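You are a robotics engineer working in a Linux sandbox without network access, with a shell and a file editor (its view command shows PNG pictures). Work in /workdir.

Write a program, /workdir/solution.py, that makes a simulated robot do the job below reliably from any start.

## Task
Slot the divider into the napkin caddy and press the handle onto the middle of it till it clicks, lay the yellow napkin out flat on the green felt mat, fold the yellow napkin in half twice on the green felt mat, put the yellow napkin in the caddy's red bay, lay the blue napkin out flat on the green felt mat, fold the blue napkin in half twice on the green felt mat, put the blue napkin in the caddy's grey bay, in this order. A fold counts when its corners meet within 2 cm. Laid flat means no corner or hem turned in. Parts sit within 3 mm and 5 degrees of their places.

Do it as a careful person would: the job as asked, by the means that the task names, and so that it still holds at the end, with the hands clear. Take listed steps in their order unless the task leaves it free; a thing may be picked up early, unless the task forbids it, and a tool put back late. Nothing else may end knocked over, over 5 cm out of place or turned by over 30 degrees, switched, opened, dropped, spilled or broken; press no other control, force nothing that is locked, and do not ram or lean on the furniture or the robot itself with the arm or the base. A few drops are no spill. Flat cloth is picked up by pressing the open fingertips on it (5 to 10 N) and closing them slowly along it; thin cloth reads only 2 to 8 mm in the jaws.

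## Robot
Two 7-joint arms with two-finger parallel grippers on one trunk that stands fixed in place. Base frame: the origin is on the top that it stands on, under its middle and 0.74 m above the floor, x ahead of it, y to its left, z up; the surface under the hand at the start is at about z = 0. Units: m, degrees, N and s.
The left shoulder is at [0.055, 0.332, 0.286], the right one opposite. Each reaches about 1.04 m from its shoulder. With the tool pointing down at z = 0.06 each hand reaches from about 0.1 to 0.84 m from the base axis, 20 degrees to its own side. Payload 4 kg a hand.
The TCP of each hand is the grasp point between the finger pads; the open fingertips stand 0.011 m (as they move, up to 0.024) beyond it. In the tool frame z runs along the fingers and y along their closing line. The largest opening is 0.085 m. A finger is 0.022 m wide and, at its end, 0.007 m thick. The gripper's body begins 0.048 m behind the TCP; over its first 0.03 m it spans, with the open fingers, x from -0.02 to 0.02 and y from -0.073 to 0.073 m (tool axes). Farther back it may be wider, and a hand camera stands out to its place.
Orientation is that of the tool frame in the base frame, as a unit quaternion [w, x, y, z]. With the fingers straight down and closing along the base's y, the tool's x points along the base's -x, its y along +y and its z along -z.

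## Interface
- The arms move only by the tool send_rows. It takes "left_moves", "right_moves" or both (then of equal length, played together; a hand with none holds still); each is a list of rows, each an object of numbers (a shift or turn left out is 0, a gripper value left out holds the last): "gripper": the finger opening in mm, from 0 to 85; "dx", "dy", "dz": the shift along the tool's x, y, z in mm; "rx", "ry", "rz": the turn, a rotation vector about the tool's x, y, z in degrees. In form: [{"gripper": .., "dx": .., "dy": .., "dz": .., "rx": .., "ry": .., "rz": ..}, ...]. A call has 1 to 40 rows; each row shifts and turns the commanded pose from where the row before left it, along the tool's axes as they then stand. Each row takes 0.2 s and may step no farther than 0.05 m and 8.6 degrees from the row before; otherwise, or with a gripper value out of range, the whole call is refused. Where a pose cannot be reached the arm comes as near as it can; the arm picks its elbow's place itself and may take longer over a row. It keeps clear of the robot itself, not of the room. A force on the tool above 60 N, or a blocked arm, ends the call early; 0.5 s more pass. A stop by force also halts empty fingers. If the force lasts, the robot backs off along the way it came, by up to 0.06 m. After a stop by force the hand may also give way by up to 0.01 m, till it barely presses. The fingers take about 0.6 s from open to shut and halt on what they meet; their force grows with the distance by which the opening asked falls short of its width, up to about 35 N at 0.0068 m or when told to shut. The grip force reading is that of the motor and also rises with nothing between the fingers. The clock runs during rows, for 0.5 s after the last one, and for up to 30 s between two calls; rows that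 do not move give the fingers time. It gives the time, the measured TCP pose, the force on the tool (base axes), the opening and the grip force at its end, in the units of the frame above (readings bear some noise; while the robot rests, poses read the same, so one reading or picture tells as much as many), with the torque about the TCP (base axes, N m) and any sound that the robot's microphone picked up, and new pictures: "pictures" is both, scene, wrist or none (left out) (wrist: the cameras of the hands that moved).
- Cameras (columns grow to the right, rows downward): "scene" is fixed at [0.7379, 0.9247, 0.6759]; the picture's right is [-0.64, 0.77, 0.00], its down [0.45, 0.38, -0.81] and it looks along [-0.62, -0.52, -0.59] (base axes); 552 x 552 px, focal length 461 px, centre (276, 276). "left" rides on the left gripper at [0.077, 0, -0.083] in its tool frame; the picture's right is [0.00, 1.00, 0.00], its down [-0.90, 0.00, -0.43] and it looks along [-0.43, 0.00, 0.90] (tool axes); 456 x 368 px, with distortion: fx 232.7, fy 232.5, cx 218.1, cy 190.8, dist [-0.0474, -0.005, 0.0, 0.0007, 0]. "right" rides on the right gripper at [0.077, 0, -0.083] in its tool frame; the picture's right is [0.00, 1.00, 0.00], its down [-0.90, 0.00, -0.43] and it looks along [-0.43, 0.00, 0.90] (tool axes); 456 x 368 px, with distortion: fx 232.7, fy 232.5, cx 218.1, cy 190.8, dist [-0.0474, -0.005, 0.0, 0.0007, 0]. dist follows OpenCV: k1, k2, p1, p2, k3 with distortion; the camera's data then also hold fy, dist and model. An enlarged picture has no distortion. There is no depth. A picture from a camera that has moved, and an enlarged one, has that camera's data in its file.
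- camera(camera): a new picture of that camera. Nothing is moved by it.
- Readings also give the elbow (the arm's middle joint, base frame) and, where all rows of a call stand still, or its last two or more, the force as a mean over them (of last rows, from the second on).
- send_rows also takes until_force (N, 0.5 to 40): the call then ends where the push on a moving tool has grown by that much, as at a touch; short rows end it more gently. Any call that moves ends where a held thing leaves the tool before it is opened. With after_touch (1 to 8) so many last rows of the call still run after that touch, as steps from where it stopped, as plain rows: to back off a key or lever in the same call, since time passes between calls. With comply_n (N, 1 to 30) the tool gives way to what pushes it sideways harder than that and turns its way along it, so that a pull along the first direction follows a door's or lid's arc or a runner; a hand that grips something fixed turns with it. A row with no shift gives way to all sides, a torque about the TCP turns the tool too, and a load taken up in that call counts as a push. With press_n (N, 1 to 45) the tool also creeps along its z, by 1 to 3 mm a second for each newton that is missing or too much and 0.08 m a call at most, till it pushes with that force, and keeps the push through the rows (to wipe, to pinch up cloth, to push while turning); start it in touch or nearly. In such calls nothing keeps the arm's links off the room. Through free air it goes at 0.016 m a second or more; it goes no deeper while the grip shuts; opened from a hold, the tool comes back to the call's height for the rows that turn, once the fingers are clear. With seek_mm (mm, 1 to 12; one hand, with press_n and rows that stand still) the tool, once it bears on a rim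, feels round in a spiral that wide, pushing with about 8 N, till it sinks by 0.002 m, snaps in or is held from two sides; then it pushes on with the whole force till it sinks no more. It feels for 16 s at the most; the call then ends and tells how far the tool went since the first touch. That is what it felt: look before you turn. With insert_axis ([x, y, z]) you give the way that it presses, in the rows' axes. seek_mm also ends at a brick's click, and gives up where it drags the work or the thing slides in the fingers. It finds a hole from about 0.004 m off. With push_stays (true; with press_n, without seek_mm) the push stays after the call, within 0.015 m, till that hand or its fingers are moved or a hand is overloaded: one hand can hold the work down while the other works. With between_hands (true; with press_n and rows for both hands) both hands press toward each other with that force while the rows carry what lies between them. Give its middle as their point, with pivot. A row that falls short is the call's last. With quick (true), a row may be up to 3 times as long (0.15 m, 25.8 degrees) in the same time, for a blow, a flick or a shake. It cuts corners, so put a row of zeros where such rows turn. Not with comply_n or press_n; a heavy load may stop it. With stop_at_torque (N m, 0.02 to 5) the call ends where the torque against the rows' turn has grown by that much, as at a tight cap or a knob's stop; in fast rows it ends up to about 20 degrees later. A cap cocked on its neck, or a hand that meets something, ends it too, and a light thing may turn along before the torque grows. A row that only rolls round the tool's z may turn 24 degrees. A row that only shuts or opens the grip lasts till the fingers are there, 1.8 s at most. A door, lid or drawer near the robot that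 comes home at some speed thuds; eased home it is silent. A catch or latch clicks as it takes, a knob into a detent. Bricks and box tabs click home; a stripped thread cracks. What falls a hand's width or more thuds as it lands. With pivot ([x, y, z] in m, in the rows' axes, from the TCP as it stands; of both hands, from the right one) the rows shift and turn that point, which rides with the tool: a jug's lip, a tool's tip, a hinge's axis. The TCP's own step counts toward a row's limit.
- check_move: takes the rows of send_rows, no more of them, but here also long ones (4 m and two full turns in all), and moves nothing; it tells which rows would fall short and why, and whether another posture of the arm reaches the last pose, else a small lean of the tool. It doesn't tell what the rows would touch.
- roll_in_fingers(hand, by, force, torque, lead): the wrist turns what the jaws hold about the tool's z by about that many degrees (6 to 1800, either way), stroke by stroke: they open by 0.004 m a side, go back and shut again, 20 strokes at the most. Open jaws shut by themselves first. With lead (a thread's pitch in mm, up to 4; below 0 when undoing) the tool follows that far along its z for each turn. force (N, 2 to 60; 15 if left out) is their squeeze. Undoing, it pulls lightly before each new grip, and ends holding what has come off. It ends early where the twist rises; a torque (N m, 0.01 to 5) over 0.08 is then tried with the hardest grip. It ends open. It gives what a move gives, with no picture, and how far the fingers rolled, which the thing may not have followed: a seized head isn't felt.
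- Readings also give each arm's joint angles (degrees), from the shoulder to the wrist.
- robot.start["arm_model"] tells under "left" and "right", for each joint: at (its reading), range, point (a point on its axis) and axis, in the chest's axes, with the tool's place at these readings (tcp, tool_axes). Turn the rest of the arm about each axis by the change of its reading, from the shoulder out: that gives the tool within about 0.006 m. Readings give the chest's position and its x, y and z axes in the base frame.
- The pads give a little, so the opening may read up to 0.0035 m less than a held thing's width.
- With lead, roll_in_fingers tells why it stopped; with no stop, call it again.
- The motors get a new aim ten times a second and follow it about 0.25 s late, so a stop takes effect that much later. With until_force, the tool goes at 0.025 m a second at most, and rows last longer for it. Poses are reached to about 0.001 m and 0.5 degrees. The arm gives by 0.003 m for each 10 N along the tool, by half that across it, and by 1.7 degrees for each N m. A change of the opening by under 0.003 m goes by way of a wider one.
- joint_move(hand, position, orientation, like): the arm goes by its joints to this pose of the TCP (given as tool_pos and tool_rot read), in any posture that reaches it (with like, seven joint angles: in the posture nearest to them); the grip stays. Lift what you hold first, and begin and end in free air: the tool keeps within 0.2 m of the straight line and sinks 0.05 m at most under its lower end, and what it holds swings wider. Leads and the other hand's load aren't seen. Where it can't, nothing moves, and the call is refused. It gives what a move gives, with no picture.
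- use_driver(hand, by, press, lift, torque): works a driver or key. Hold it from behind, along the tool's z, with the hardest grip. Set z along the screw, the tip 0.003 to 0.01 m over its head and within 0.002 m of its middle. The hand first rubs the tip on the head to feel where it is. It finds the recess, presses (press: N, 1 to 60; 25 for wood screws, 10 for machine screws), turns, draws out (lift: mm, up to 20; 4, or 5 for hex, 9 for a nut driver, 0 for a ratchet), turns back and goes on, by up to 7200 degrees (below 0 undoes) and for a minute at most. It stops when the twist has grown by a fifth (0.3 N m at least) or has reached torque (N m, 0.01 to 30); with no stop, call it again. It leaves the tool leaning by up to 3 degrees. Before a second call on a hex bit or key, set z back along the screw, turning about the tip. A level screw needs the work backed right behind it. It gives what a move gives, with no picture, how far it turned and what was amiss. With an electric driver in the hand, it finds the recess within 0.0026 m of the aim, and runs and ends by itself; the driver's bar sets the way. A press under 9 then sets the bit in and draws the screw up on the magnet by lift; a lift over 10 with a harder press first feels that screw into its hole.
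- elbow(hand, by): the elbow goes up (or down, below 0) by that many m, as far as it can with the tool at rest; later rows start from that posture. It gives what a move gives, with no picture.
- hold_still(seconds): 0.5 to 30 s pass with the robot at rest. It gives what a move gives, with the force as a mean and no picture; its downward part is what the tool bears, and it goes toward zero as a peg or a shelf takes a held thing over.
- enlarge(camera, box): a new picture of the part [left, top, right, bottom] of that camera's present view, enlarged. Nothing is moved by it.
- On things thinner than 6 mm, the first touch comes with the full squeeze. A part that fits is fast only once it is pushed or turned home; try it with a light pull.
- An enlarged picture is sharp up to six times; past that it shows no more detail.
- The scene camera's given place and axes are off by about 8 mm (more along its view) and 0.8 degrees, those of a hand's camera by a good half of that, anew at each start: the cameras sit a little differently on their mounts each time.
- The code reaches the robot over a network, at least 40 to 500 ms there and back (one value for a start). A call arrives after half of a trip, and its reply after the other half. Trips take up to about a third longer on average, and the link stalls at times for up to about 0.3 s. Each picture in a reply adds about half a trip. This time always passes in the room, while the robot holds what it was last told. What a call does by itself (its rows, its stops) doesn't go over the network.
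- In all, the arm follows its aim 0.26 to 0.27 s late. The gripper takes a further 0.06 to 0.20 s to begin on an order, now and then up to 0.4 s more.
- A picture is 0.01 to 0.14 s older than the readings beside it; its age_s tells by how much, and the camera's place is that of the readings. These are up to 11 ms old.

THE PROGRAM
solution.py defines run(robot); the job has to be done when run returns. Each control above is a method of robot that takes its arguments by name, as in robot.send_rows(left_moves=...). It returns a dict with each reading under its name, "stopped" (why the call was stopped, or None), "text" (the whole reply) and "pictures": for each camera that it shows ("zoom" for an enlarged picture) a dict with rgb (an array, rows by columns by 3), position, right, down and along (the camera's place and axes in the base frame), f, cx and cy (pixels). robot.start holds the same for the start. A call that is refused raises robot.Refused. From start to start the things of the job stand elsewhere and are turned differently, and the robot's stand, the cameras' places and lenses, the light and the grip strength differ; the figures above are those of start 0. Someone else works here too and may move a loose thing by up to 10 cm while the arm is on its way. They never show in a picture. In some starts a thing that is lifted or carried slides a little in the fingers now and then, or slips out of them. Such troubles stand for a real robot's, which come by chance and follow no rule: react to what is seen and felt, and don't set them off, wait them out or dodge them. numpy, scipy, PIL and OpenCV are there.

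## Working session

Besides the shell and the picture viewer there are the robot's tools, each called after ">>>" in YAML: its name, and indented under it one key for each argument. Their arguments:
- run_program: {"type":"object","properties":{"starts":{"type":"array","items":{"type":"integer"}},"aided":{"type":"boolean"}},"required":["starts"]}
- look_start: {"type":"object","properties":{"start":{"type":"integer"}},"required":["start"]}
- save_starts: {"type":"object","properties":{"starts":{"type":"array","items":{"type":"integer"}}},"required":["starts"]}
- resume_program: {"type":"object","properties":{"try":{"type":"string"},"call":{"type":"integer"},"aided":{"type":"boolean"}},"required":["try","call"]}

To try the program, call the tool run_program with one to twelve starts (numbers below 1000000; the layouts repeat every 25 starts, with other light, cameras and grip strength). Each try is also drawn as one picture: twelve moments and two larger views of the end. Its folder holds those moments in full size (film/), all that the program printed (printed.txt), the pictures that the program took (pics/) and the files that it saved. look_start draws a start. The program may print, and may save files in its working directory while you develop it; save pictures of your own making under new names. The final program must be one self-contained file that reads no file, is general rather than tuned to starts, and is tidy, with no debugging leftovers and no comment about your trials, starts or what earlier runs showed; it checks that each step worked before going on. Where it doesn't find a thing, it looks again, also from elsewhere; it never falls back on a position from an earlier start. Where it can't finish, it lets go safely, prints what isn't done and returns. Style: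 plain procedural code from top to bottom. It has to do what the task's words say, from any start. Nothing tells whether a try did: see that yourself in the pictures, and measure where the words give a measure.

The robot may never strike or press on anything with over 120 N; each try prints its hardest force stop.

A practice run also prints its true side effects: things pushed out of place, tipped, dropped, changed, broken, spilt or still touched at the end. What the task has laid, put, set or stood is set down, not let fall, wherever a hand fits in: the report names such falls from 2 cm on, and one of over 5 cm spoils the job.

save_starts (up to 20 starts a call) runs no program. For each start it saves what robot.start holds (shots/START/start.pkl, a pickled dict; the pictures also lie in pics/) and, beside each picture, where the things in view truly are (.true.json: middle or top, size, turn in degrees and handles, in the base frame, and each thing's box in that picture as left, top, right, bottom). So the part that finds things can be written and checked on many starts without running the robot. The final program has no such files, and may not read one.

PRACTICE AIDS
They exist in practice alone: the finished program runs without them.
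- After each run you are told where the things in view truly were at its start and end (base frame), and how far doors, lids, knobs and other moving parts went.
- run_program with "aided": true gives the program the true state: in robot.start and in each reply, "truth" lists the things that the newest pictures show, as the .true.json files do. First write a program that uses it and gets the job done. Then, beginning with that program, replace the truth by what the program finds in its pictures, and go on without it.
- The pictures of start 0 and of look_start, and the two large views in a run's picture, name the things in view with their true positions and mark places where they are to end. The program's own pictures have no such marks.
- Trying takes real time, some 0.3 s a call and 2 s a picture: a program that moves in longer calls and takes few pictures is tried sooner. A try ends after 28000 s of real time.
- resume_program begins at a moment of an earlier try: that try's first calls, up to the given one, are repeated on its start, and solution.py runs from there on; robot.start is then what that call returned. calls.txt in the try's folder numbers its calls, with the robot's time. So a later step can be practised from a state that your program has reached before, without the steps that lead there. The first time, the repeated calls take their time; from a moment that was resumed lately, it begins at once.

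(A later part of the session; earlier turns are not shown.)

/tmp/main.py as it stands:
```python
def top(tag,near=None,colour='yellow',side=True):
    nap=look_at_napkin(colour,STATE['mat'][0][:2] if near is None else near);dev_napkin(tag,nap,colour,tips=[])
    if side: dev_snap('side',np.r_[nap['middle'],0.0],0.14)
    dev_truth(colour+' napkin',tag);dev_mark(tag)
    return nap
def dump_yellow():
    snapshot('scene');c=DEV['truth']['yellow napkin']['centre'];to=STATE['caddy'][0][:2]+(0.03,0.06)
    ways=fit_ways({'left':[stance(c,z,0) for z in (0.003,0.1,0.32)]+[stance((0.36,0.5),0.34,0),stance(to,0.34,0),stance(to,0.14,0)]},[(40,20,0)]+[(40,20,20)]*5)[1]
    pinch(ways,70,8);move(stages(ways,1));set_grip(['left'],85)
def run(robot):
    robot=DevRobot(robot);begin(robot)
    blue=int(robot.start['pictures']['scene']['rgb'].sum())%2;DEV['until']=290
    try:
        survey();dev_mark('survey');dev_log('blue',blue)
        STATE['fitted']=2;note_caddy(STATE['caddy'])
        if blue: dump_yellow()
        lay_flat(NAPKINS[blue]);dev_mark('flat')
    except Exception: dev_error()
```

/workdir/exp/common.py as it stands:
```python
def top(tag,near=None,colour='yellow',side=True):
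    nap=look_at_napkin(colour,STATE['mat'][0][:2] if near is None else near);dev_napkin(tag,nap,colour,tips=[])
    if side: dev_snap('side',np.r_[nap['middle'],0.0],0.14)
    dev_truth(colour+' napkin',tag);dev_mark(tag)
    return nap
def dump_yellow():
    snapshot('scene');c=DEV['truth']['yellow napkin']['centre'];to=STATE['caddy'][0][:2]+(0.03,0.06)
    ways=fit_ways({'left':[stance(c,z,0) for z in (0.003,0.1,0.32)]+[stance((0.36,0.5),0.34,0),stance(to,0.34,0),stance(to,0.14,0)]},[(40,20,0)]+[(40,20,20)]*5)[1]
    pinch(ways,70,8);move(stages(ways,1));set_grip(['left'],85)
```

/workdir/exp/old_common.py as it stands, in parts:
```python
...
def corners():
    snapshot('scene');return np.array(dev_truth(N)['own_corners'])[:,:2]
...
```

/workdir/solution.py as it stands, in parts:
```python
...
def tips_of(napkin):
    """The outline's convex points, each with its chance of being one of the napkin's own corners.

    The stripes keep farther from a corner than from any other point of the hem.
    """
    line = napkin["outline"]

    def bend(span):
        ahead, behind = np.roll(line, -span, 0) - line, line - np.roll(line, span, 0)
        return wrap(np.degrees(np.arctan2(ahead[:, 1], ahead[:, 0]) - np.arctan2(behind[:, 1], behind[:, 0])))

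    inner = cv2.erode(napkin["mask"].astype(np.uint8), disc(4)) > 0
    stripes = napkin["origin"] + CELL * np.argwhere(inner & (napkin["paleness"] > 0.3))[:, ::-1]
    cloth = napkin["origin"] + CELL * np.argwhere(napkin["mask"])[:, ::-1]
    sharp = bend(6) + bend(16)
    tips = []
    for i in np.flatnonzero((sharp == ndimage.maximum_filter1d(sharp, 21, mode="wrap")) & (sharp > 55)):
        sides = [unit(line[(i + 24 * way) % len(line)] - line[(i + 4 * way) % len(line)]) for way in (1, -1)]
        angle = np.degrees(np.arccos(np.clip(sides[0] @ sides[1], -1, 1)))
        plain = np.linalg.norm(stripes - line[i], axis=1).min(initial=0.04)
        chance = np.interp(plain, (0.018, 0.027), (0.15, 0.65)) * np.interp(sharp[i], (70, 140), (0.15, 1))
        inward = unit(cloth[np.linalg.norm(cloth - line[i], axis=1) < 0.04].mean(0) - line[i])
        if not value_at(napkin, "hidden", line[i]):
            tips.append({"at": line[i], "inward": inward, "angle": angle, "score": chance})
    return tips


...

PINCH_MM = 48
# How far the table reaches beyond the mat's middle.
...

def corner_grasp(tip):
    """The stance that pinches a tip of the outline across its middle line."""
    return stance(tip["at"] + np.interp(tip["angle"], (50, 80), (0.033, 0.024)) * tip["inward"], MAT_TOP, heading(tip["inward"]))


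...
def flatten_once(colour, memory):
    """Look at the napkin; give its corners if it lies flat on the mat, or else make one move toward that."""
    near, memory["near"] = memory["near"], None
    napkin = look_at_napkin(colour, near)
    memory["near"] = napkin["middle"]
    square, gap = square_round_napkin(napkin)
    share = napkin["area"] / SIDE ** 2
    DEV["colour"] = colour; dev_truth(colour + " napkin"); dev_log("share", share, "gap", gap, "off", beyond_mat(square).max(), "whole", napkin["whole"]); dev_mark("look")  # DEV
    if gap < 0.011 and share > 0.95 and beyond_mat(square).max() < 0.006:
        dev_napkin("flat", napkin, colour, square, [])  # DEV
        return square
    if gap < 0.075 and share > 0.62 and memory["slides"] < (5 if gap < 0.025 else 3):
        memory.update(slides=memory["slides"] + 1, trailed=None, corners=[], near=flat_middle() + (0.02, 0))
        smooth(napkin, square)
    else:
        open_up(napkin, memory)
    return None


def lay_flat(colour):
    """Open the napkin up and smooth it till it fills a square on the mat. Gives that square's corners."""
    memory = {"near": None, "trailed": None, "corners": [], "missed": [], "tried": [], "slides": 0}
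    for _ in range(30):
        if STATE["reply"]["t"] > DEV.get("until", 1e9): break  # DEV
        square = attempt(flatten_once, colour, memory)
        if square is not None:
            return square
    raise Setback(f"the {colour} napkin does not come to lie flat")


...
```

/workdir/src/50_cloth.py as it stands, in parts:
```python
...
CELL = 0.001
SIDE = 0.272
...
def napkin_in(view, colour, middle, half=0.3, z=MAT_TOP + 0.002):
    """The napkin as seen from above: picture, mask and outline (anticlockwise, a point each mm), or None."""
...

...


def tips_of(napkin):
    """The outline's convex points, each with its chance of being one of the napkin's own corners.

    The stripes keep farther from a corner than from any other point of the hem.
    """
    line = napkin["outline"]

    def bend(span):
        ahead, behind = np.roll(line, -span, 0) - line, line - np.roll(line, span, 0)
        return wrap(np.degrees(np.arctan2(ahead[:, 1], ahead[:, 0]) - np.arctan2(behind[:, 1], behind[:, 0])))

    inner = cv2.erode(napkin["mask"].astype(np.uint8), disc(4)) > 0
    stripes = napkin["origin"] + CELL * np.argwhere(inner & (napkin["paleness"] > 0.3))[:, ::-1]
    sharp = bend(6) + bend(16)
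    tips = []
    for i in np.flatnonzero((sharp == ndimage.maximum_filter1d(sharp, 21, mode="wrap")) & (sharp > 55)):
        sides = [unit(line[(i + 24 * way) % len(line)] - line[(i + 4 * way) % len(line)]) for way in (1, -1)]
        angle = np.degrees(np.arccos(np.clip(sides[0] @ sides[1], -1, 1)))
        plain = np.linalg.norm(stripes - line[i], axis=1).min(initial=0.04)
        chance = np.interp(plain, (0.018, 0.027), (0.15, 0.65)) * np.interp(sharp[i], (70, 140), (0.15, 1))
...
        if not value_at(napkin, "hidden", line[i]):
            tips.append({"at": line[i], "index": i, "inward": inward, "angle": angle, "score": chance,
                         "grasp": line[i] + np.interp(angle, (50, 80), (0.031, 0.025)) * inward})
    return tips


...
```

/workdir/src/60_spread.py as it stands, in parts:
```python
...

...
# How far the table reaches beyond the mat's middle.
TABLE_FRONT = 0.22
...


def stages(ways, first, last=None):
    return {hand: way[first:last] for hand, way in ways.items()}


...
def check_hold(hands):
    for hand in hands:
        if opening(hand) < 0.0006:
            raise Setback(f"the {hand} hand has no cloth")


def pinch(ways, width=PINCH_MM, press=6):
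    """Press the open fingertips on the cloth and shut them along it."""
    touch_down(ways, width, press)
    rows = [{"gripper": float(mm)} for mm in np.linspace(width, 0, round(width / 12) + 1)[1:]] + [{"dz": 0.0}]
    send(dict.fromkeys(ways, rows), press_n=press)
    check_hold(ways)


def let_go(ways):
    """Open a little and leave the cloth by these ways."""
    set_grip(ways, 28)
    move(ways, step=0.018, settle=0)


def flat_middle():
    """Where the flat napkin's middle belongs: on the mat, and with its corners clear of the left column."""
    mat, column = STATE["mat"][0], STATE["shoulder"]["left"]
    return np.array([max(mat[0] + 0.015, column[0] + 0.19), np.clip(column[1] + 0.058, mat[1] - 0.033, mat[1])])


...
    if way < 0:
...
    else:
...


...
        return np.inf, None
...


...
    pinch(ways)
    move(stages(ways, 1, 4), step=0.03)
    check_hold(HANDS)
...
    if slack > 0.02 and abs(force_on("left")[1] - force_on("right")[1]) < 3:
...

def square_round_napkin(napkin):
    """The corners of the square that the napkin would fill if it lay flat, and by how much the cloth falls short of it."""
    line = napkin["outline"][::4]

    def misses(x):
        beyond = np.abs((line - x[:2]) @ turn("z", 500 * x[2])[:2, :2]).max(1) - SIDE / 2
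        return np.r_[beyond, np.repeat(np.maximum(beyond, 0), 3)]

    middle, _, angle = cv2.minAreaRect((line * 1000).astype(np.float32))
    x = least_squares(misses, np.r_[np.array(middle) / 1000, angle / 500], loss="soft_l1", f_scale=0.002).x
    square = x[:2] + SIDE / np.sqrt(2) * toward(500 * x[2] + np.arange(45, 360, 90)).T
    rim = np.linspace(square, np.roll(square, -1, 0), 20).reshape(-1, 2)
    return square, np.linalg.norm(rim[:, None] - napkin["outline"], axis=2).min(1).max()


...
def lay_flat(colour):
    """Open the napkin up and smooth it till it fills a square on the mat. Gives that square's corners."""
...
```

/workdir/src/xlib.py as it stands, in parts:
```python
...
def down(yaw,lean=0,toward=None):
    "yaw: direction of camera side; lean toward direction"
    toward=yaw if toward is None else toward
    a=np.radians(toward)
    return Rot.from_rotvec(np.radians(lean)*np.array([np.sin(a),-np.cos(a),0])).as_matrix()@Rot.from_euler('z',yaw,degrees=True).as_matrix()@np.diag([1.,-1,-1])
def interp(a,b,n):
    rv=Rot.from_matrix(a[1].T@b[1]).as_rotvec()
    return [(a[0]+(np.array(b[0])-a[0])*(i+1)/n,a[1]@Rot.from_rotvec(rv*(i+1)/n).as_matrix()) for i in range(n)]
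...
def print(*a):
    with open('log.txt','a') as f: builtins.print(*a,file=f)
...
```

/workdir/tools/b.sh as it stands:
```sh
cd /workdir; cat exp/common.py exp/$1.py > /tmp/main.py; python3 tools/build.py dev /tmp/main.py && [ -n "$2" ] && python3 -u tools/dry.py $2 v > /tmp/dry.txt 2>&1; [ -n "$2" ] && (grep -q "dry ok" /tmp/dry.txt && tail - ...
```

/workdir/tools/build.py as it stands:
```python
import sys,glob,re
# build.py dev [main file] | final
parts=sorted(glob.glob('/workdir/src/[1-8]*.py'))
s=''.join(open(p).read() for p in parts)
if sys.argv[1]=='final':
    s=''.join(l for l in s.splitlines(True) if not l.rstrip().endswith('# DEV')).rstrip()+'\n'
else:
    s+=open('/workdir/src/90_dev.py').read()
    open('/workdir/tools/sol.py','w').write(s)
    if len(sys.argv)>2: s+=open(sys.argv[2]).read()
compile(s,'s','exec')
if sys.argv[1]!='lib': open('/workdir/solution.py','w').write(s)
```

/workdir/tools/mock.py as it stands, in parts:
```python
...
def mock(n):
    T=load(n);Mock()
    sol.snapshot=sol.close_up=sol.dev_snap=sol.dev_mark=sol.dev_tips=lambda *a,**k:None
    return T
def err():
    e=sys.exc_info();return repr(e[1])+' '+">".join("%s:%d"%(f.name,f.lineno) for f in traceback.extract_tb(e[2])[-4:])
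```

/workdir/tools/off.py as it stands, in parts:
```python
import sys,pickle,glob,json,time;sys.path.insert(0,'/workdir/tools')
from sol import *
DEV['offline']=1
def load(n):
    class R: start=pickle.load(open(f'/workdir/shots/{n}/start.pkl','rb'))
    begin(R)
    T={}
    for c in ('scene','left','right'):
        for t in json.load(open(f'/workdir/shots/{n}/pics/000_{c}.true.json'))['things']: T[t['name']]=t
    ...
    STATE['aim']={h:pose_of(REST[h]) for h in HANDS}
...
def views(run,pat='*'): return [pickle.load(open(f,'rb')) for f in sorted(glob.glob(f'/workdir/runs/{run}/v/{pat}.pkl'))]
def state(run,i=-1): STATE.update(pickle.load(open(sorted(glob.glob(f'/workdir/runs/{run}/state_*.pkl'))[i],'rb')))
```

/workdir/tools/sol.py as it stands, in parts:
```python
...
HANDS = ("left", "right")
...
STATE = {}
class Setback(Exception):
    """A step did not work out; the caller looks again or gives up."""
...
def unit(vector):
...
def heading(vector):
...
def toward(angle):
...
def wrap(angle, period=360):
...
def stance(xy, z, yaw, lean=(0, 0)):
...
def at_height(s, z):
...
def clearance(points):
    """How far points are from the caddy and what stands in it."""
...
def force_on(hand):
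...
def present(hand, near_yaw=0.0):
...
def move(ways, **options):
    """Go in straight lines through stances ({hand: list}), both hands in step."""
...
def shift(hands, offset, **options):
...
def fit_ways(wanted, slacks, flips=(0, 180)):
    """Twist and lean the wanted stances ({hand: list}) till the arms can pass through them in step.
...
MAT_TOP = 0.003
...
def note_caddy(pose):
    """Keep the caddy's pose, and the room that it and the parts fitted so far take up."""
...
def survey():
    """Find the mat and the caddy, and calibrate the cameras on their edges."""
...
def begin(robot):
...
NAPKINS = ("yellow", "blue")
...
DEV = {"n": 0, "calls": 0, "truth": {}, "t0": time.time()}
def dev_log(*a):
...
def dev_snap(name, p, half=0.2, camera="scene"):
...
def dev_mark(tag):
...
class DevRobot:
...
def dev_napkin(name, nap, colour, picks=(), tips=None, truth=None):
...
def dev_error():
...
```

View /workdir/view/a.png

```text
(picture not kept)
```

```bash
cd /workdir && python3 - <<'E'
p='src/60_spread.py';s=open(p).read()
a=s.index("def corner_grasp");b=s.index("def square_round_napkin")
s=s[:a]+'''def laying_stances(span, way, skew, yaws):
    """Both hands' stances from holding the cloth up to leaving it, drawn along x (way: +1 or -1) over the mat."""
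    mat, home = STATE["mat"][0], flat_middle()
    depth = np.interp(span, (0.25, 0.3), (0.25, 0.22))
    if way < 0:
        start, end, low = mat[0] + TABLE_FRONT + 0.035, max(home[0] - 0.105, mat[0] + 0.165 - depth), depth - 0.03
    else:
        start, end, low = home[0] - 0.095, mat[0] + TABLE_FRONT - 0.018, depth - 0.002
    y = home[1] - 0.005 - max(0, 0.122 - span / 2)
    path = ((start, depth + 0.04), (start, low), ((start + end) / 2, low / 2 + 0.015 * way), (end - way * 0.04, 0.03), (end, 0.012), (end + 0.005, 0.08))
    return {hand: [stance((x + max(0, sign * skew), y + sign * np.sqrt(span ** 2 - skew ** 2) / 2), z, yaws[hand]) for x, z in path]
            for hand, sign in (("left", 1), ("right", -1))}


def plan_pair(points, body, skew):
    """The ways on which two hands pinch these points (left, right), lift the napkin and lay it down; skew sets the left ahead."""
    line, middle = points[0] - points[1], np.mean(points, 0)
    swing, span = wrap(90 - np.degrees(skew / 0.3) - heading(line)), np.linalg.norm(line) - 0.012
    if abs(swing) > 115:
        return np.inf, None
    way = 1 if skew == 0 and (body - middle) @ toward(heading(line) - 90) < 0 else -1
    if DEV.get("flip"): way = -1  # DEV
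    wanted = laying_stances(span, way, skew, dict.fromkeys(HANDS, heading(line) + swing))
    hang = (wanted["left"][0] + wanted["right"][0])[:2] / 2
    for hand, point, sign in zip(HANDS, points, (1, -1)):
        wanted[hand][:0] = [stance(point, MAT_TOP, heading(line))] + [
            stance(middle + k * (hang - middle) + sign * span / 2 * toward(heading(line) + k * swing), z, heading(line) + k * swing)
            for k, z in ((0, 0.09), (0.45, 0.24))]
    cost, ways = fit_ways(wanted, [(10, 18, 0), (12, 20, 10), (18, 22, 22)] + LAYING_SLACK)
    return cost + abs(swing) / 60, lambda: spread_by_pair(ways, way, skew)


def spread_by_pair(ways, way, skew):
    """Lift the napkin by two points, draw it taut between them, and lay it down. Gives its middle and the way it trails."""
    pinch(ways)
    move(stages(ways, 1, 4), step=0.03)
    check_hold(HANDS)
    line = (present("left") - present("right"))[:3]
    slack = (0.3 if skew else 0.245) - np.linalg.norm(line)
    if slack > 0.02 and abs(force_on("left")[1] - force_on("right")[1]) < 3:
        shift(["left"], slack * unit(line), step=0.0025, until_force=2, settle=0)
        span = np.linalg.norm((present("left") - present("right"))[:3]) - 0.008
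        ways = fit_ways(laying_stances(span, way, skew, {hand: ways[hand][3][3] for hand in HANDS}), LAYING_SLACK, (0,))[1] or ways
    dev_snap("hang", np.r_[(ways["left"][-6] + ways["right"][-6])[:2] / 2, 0.16], 0.2)  # DEV
    check_hold(HANDS)
    move(stages(ways, -6, -1), step=0.025)
    check_hold(HANDS)
    let_go(stages(ways, -1))
    return (ways["left"][-2] + ways["right"][-2])[:2] / 2 - (0.11 * way, 0), np.array([-way, 0])


def plan_trail(hand, tip):
    """The way on which one hand lifts the napkin clear by a tip and trails it out."""
    grasp, mat, sign = stance(tip["grasp"], MAT_TOP, heading(tip["inward"])), STATE["mat"][0], 1 if hand == "left" else -1
    end = np.array([mat[0] / 2 + 0.19, mat[1] - 0.07 + sign * 0.2])
    twist = np.clip(wrap(-90 * sign - grasp[3]), -70, 70)
    wanted = [grasp, at_height(grasp, 0.12)] + [stance(end - (0, sign * back), z, grasp[3] + twist)
                                                for back, z in ((0.2, 0.36), (0.4, 0.36), (0.21, 0.17), (0.05, 0.025), (0, 0.012), (0, 0.08))]
    cost, ways = fit_ways({hand: wanted}, [(20, 20, 0), (25, 20, 20)] + [(40, 30, 30)] * 3 + [(40, 20, 20)] * 3)
    return cost, lambda: trail(ways, end, np.array([0, -sign]))


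def trail(ways, end, back):
    """Gives the napkin's middle and the way it trails."""
    pinch(ways)
    move(stages(ways, 1, 4), step=0.035, settle=3)
    check_hold(ways)
    move(stages(ways, 4, -1), step=0.03)
    check_hold(ways)
    let_go(stages(ways, -1))
    return end + 0.17 * back, back


def moves_for(napkin, tips):
    """The moves that may open the napkin further: their worth, the points they pinch, and their planners.

    Trailed by any tip, a heap ends in one of its own corners. Laid down by the far end and a point
    beside that corner, it shows a whole hem in one layer. Laid down by that hem, it lies open.
    """
    line, body, moves = napkin["outline"], napkin["middle"], []

    def pair(worth, a, b, skew):
        moves.append((worth, [a, b], [lambda: plan_pair([a, b], body, skew), lambda: plan_pair([b, a], body, -skew)]))

    for tip in tips:
        moves.append((0.2 * tip["score"], [tip["grasp"]], [lambda hand=hand, tip=tip: plan_trail(hand, tip) for hand in HANDS]))
        far = max(tips, key=lambda other: np.linalg.norm(other["at"] - tip["at"]))
        axis = far["at"] - tip["at"]
        for side in (1, -1):
            beside = line[(tip["index"] + side * DEV.get("beside", 75)) % len(line)]
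            aside = abs((beside - tip["at"]) @ toward(heading(axis) + 90))
            worth = tip["score"] * np.interp(np.linalg.norm(axis), (0.26, 0.31), (0, 1)) * np.interp(aside, (0.015, 0.06), (0.2, 0.35))
            pair(worth, beside + 0.016 * inward_at(napkin, beside) + 0.008 * unit(axis), far["grasp"], 0.06)
        for other in tips:
            if 0 < (other["index"] - tip["index"]) % len(line) * CELL < SIDE + 0.04:
                worth = np.interp(np.linalg.norm(other["at"] - tip["at"]), (0.205, 0.255, 0.283, 0.3), (0, 1, 1, 0))
                worth *= np.interp([tip["angle"], other["angle"]], (52, 74, 115, 150), (0, 1, 1, 0.3)).prod()
                pair(worth * (0.1 + 0.5 * (tip["score"] + other["score"])), tip["grasp"], other["grasp"], 0)
    return moves


def open_up(napkin, memory):
    """Make the most promising move that is within reach."""
    tips = tips_of(napkin)
    if tips and memory["trailed"] is not None:
        max(tips, key=lambda tip: tip["at"] @ memory["trailed"])["score"] = 1.0

    def free(point):
        return (clearance(np.r_[point, 0]) > 0.035 and point[0] < STATE["mat"][0][0] + TABLE_FRONT - 0.01
                and np.linalg.norm(napkin["others"] - point, axis=1).min(initial=1) > 0.033)

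    moves = [(worth * 0.6 ** sum(np.linalg.norm(point - place) < 0.02 for point in points for place in memory["missed"]), points, planners)
             for worth, points, planners in moves_for(napkin, tips) if worth > 0 and all(map(free, points))]
    for worth, points, planners in sorted(moves, key=lambda entry: -entry[0])[:14]:
        cost, act = min((planner() for planner in planners), key=lambda plan: plan[0])
        dev_log("choice", worth, points, cost)  # DEV
        if cost < 60:
            dev_napkin("pick", napkin, DEV["colour"], points, tips)  # DEV
            memory.update(missed=memory["missed"] + memory["tried"], tried=points)
            near, trailed = act()
            memory.update(near=near, trailed=trailed, missed=[], tried=[], slides=0)
            return
    raise Setback("no tip of the napkin is within reach")


'''+s[b:]
s=s.replace('"corners": [], ','').replace("corners=[], ","").replace("TABLE_FRONT = 0.22\n","TABLE_FRONT = 0.22\nLAYING_SLACK = [(18, 22, 22)] * 4 + [(18, 22, 18)] * 2\n").replace("PINCH_MM = 48","PINCH_MM = 44")
open(p,'w').write(s)
p='src/50_cloth.py';s=open(p).read()
s=s.replace('''        inward = unit(cloth[np.linalg.norm(cloth - line[i], axis=1) < 0.04].mean(0) - line[i])
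''','''        inward = inward_at(napkin, line[i])
''').replace('''    cloth = napkin["origin"] + CELL * np.argwhere(napkin["mask"])[:, ::-1]
''','')
s=s.replace('''{"at": line[i], "inward": inward, "angle": angle, "score": chance}''','''{"at": line[i], "index": i, "inward": inward, "angle": angle, "score": chance,
                         "grasp": line[i] + np.interp(angle, (50, 80), (0.031, 0.025)) * inward}''')
s=s.replace('''def tips_of(''','''def inward_at(napkin, point):
    """The way from a point of the outline into the cloth."""
    cloth = napkin["origin"] + 2 * CELL * np.argwhere(napkin["mask"][::2, ::2])[:, ::-1]
    return unit(cloth[np.linalg.norm(cloth - point, axis=1) < 0.04].mean(0) - point)


def tips_of(''')
open(p,'w').write(s)
E
cat > tools/mock_spread.py <<'E'
import sys;sys.path.insert(0,'/workdir/tools')
from mock import *
DEV['colour']='x';IM=[]
real=sol.dev_napkin
def dn(*a): real(*a);IM.append(cv2.resize(DEV['img'],(230,230),interpolation=cv2.INTER_AREA))
sol.dev_napkin=dn
sol.dev_log=lambda *a: print(*(['%.2f'%a[1],len(a[2]),'%.1f'%a[3]] if a[0]=='choice' else ['%.1f'%a[1]]),end='; ')
for r,calls in (('040_start305',(39,52,65)),('040_start307',(38,51,77)),('040_start309',(38,78)),('040_start318',(46,59)),('040_start303',(46,)),('040_start300',(107,)),('040_start310',(38,73))):
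  for k,c in enumerate(calls):
    state(r);v=views(r,'%03d*'%c)[-1];col='blue' if r[-3:] in('318','303') else 'yellow'
    nap=napkin_in(v,col,v['truth'][col+' napkin']['centre'])
    mock(int(r[-3:])%25);STATE['fitted']=2;note_caddy(STATE['caddy']);print(r,c,end=': ')
    try: open_up(nap,{"near": None, "trailed": np.array([0,-1] if c<50 else [1,0]), "missed": [], "tried": [], "slides": 0});print('ok')
    except Exception: print(err())
IM+=[0*IM[0]]*(-len(IM)%7)
cv2.imwrite('/workdir/view/a.png',np.vstack([np.hstack(IM[i:i+7]) for i in range(0,len(IM),7)])[:,:,::-1])
E
python3 tools/build.py lib; python3 tools/mock_spread.py
```

```text
040_start305 39: 0.31 2 7.4; ok
040_start305 52: 0.22 2 14.9; ok
040_start305 65: 0.20 1 4.8; ok
040_start307 38: 0.47 2 13.5; ok
040_start307 51: 0.57 2 19.3; ok
040_start307 77: 0.20 1 6.1; ok
040_start309 38: 0.50 2 16.2; ok
040_start309 78: 0.57 2 34.1; ok
040_start318 46: 0.30 2 8.1; ok
040_start318 59: 0.48 2 18.1; ok
040_start303 46: 0.35 2 6.9; ok
040_start300 107: 0.82 2 9.0; ok
040_start310 38: 0.34 2 6.7; ok
040_start310 73: 0.50 2 12.9; ok
```

View /workdir/view/a.png

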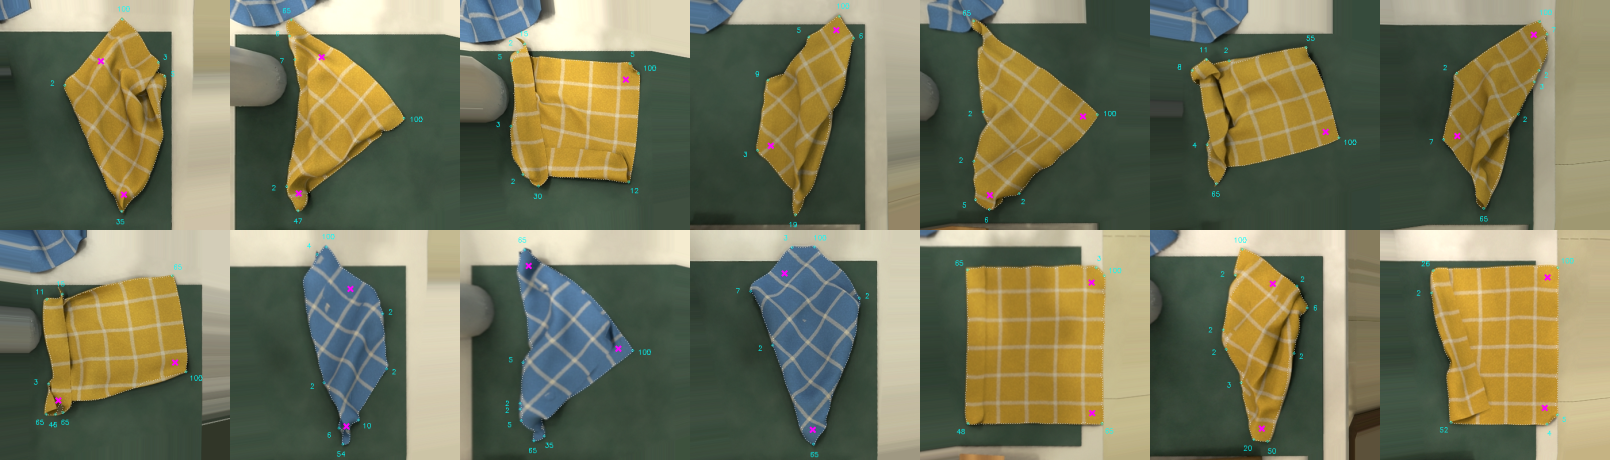

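```bash
cd /workdir && python3 - <<'E'
p='src/60_spread.py';s=open(p).read()
a=s.index("        for other in tips:\n");b=s.index("    return moves")
s=s[:a]+'''        for other in tips:
            hem, chord = np.roll(line, -tip["index"], 0)[:(other["index"] - tip["index"]) % len(line)], other["at"] - tip["at"]
            worth = np.interp(np.linalg.norm(chord), (0.205, 0.255, 0.283, 0.3), (0, 1, 1, 0))
            worth *= np.interp(np.abs((hem - tip["at"]) @ toward(heading(chord) + 90)).max(initial=0), (0.018, 0.04), (1, 0))
            worth *= np.interp([tip["angle"], other["angle"]], (52, 74, 115, 150), (0, 1, 1, 0.5)).prod()
            pair(1.3 * worth * np.sqrt(tip["score"] * other["score"]), tip["grasp"], other["grasp"], 0)
'''+s[b:]
open(p,'w').write(s)
E
cat > exp/u1.py <<'E'
def run(robot):
    robot=DevRobot(robot);begin(robot)
    k=int(robot.start['pictures']['scene']['rgb'].sum());DEV['until']=250;DEV['flip']=k//2%3==0
    try:
        survey();dev_mark('survey');blue=int(k%2 and DEV['truth']['yellow napkin']['centre'][1]>0.13);dev_log('blue',blue);dev_log('NOTE','flip',int(DEV['flip']))
        STATE['fitted']=2;note_caddy(STATE['caddy'])
        if blue: dump_yellow();DEV['until']+=15
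        lay_flat(NAPKINS[blue]);dev_mark('flat')
    except Exception: dev_error()
E
bash tools/b.sh u1; python3 tools/build.py lib; python3 tools/mock_spread.py | tr '\n' ' ' | sed 's/040_start//g'
```

```text
305 39: 0.31 2 7.4; ok 305 52: 0.22 2 14.9; ok 305 65: 0.20 1 4.8; ok 307 38: 0.30 2 8.1; ok 307 51: 0.30 2 19.3; ok 307 77: 0.20 1 6.1; ok 309 38: 0.33 2 7.3; ok 309 78: 0.61 2 34.1; ok 318 46: 0.30 2 8.1; ok 318 59: 0.51 2 18.1; ok 303 46: 0.35 2 6.9; ok 300 107: 0.96 2 9.0; ok 310 38: 0.34 2 6.7; ok 310 73: 0.48 2 9.6; ok 
```

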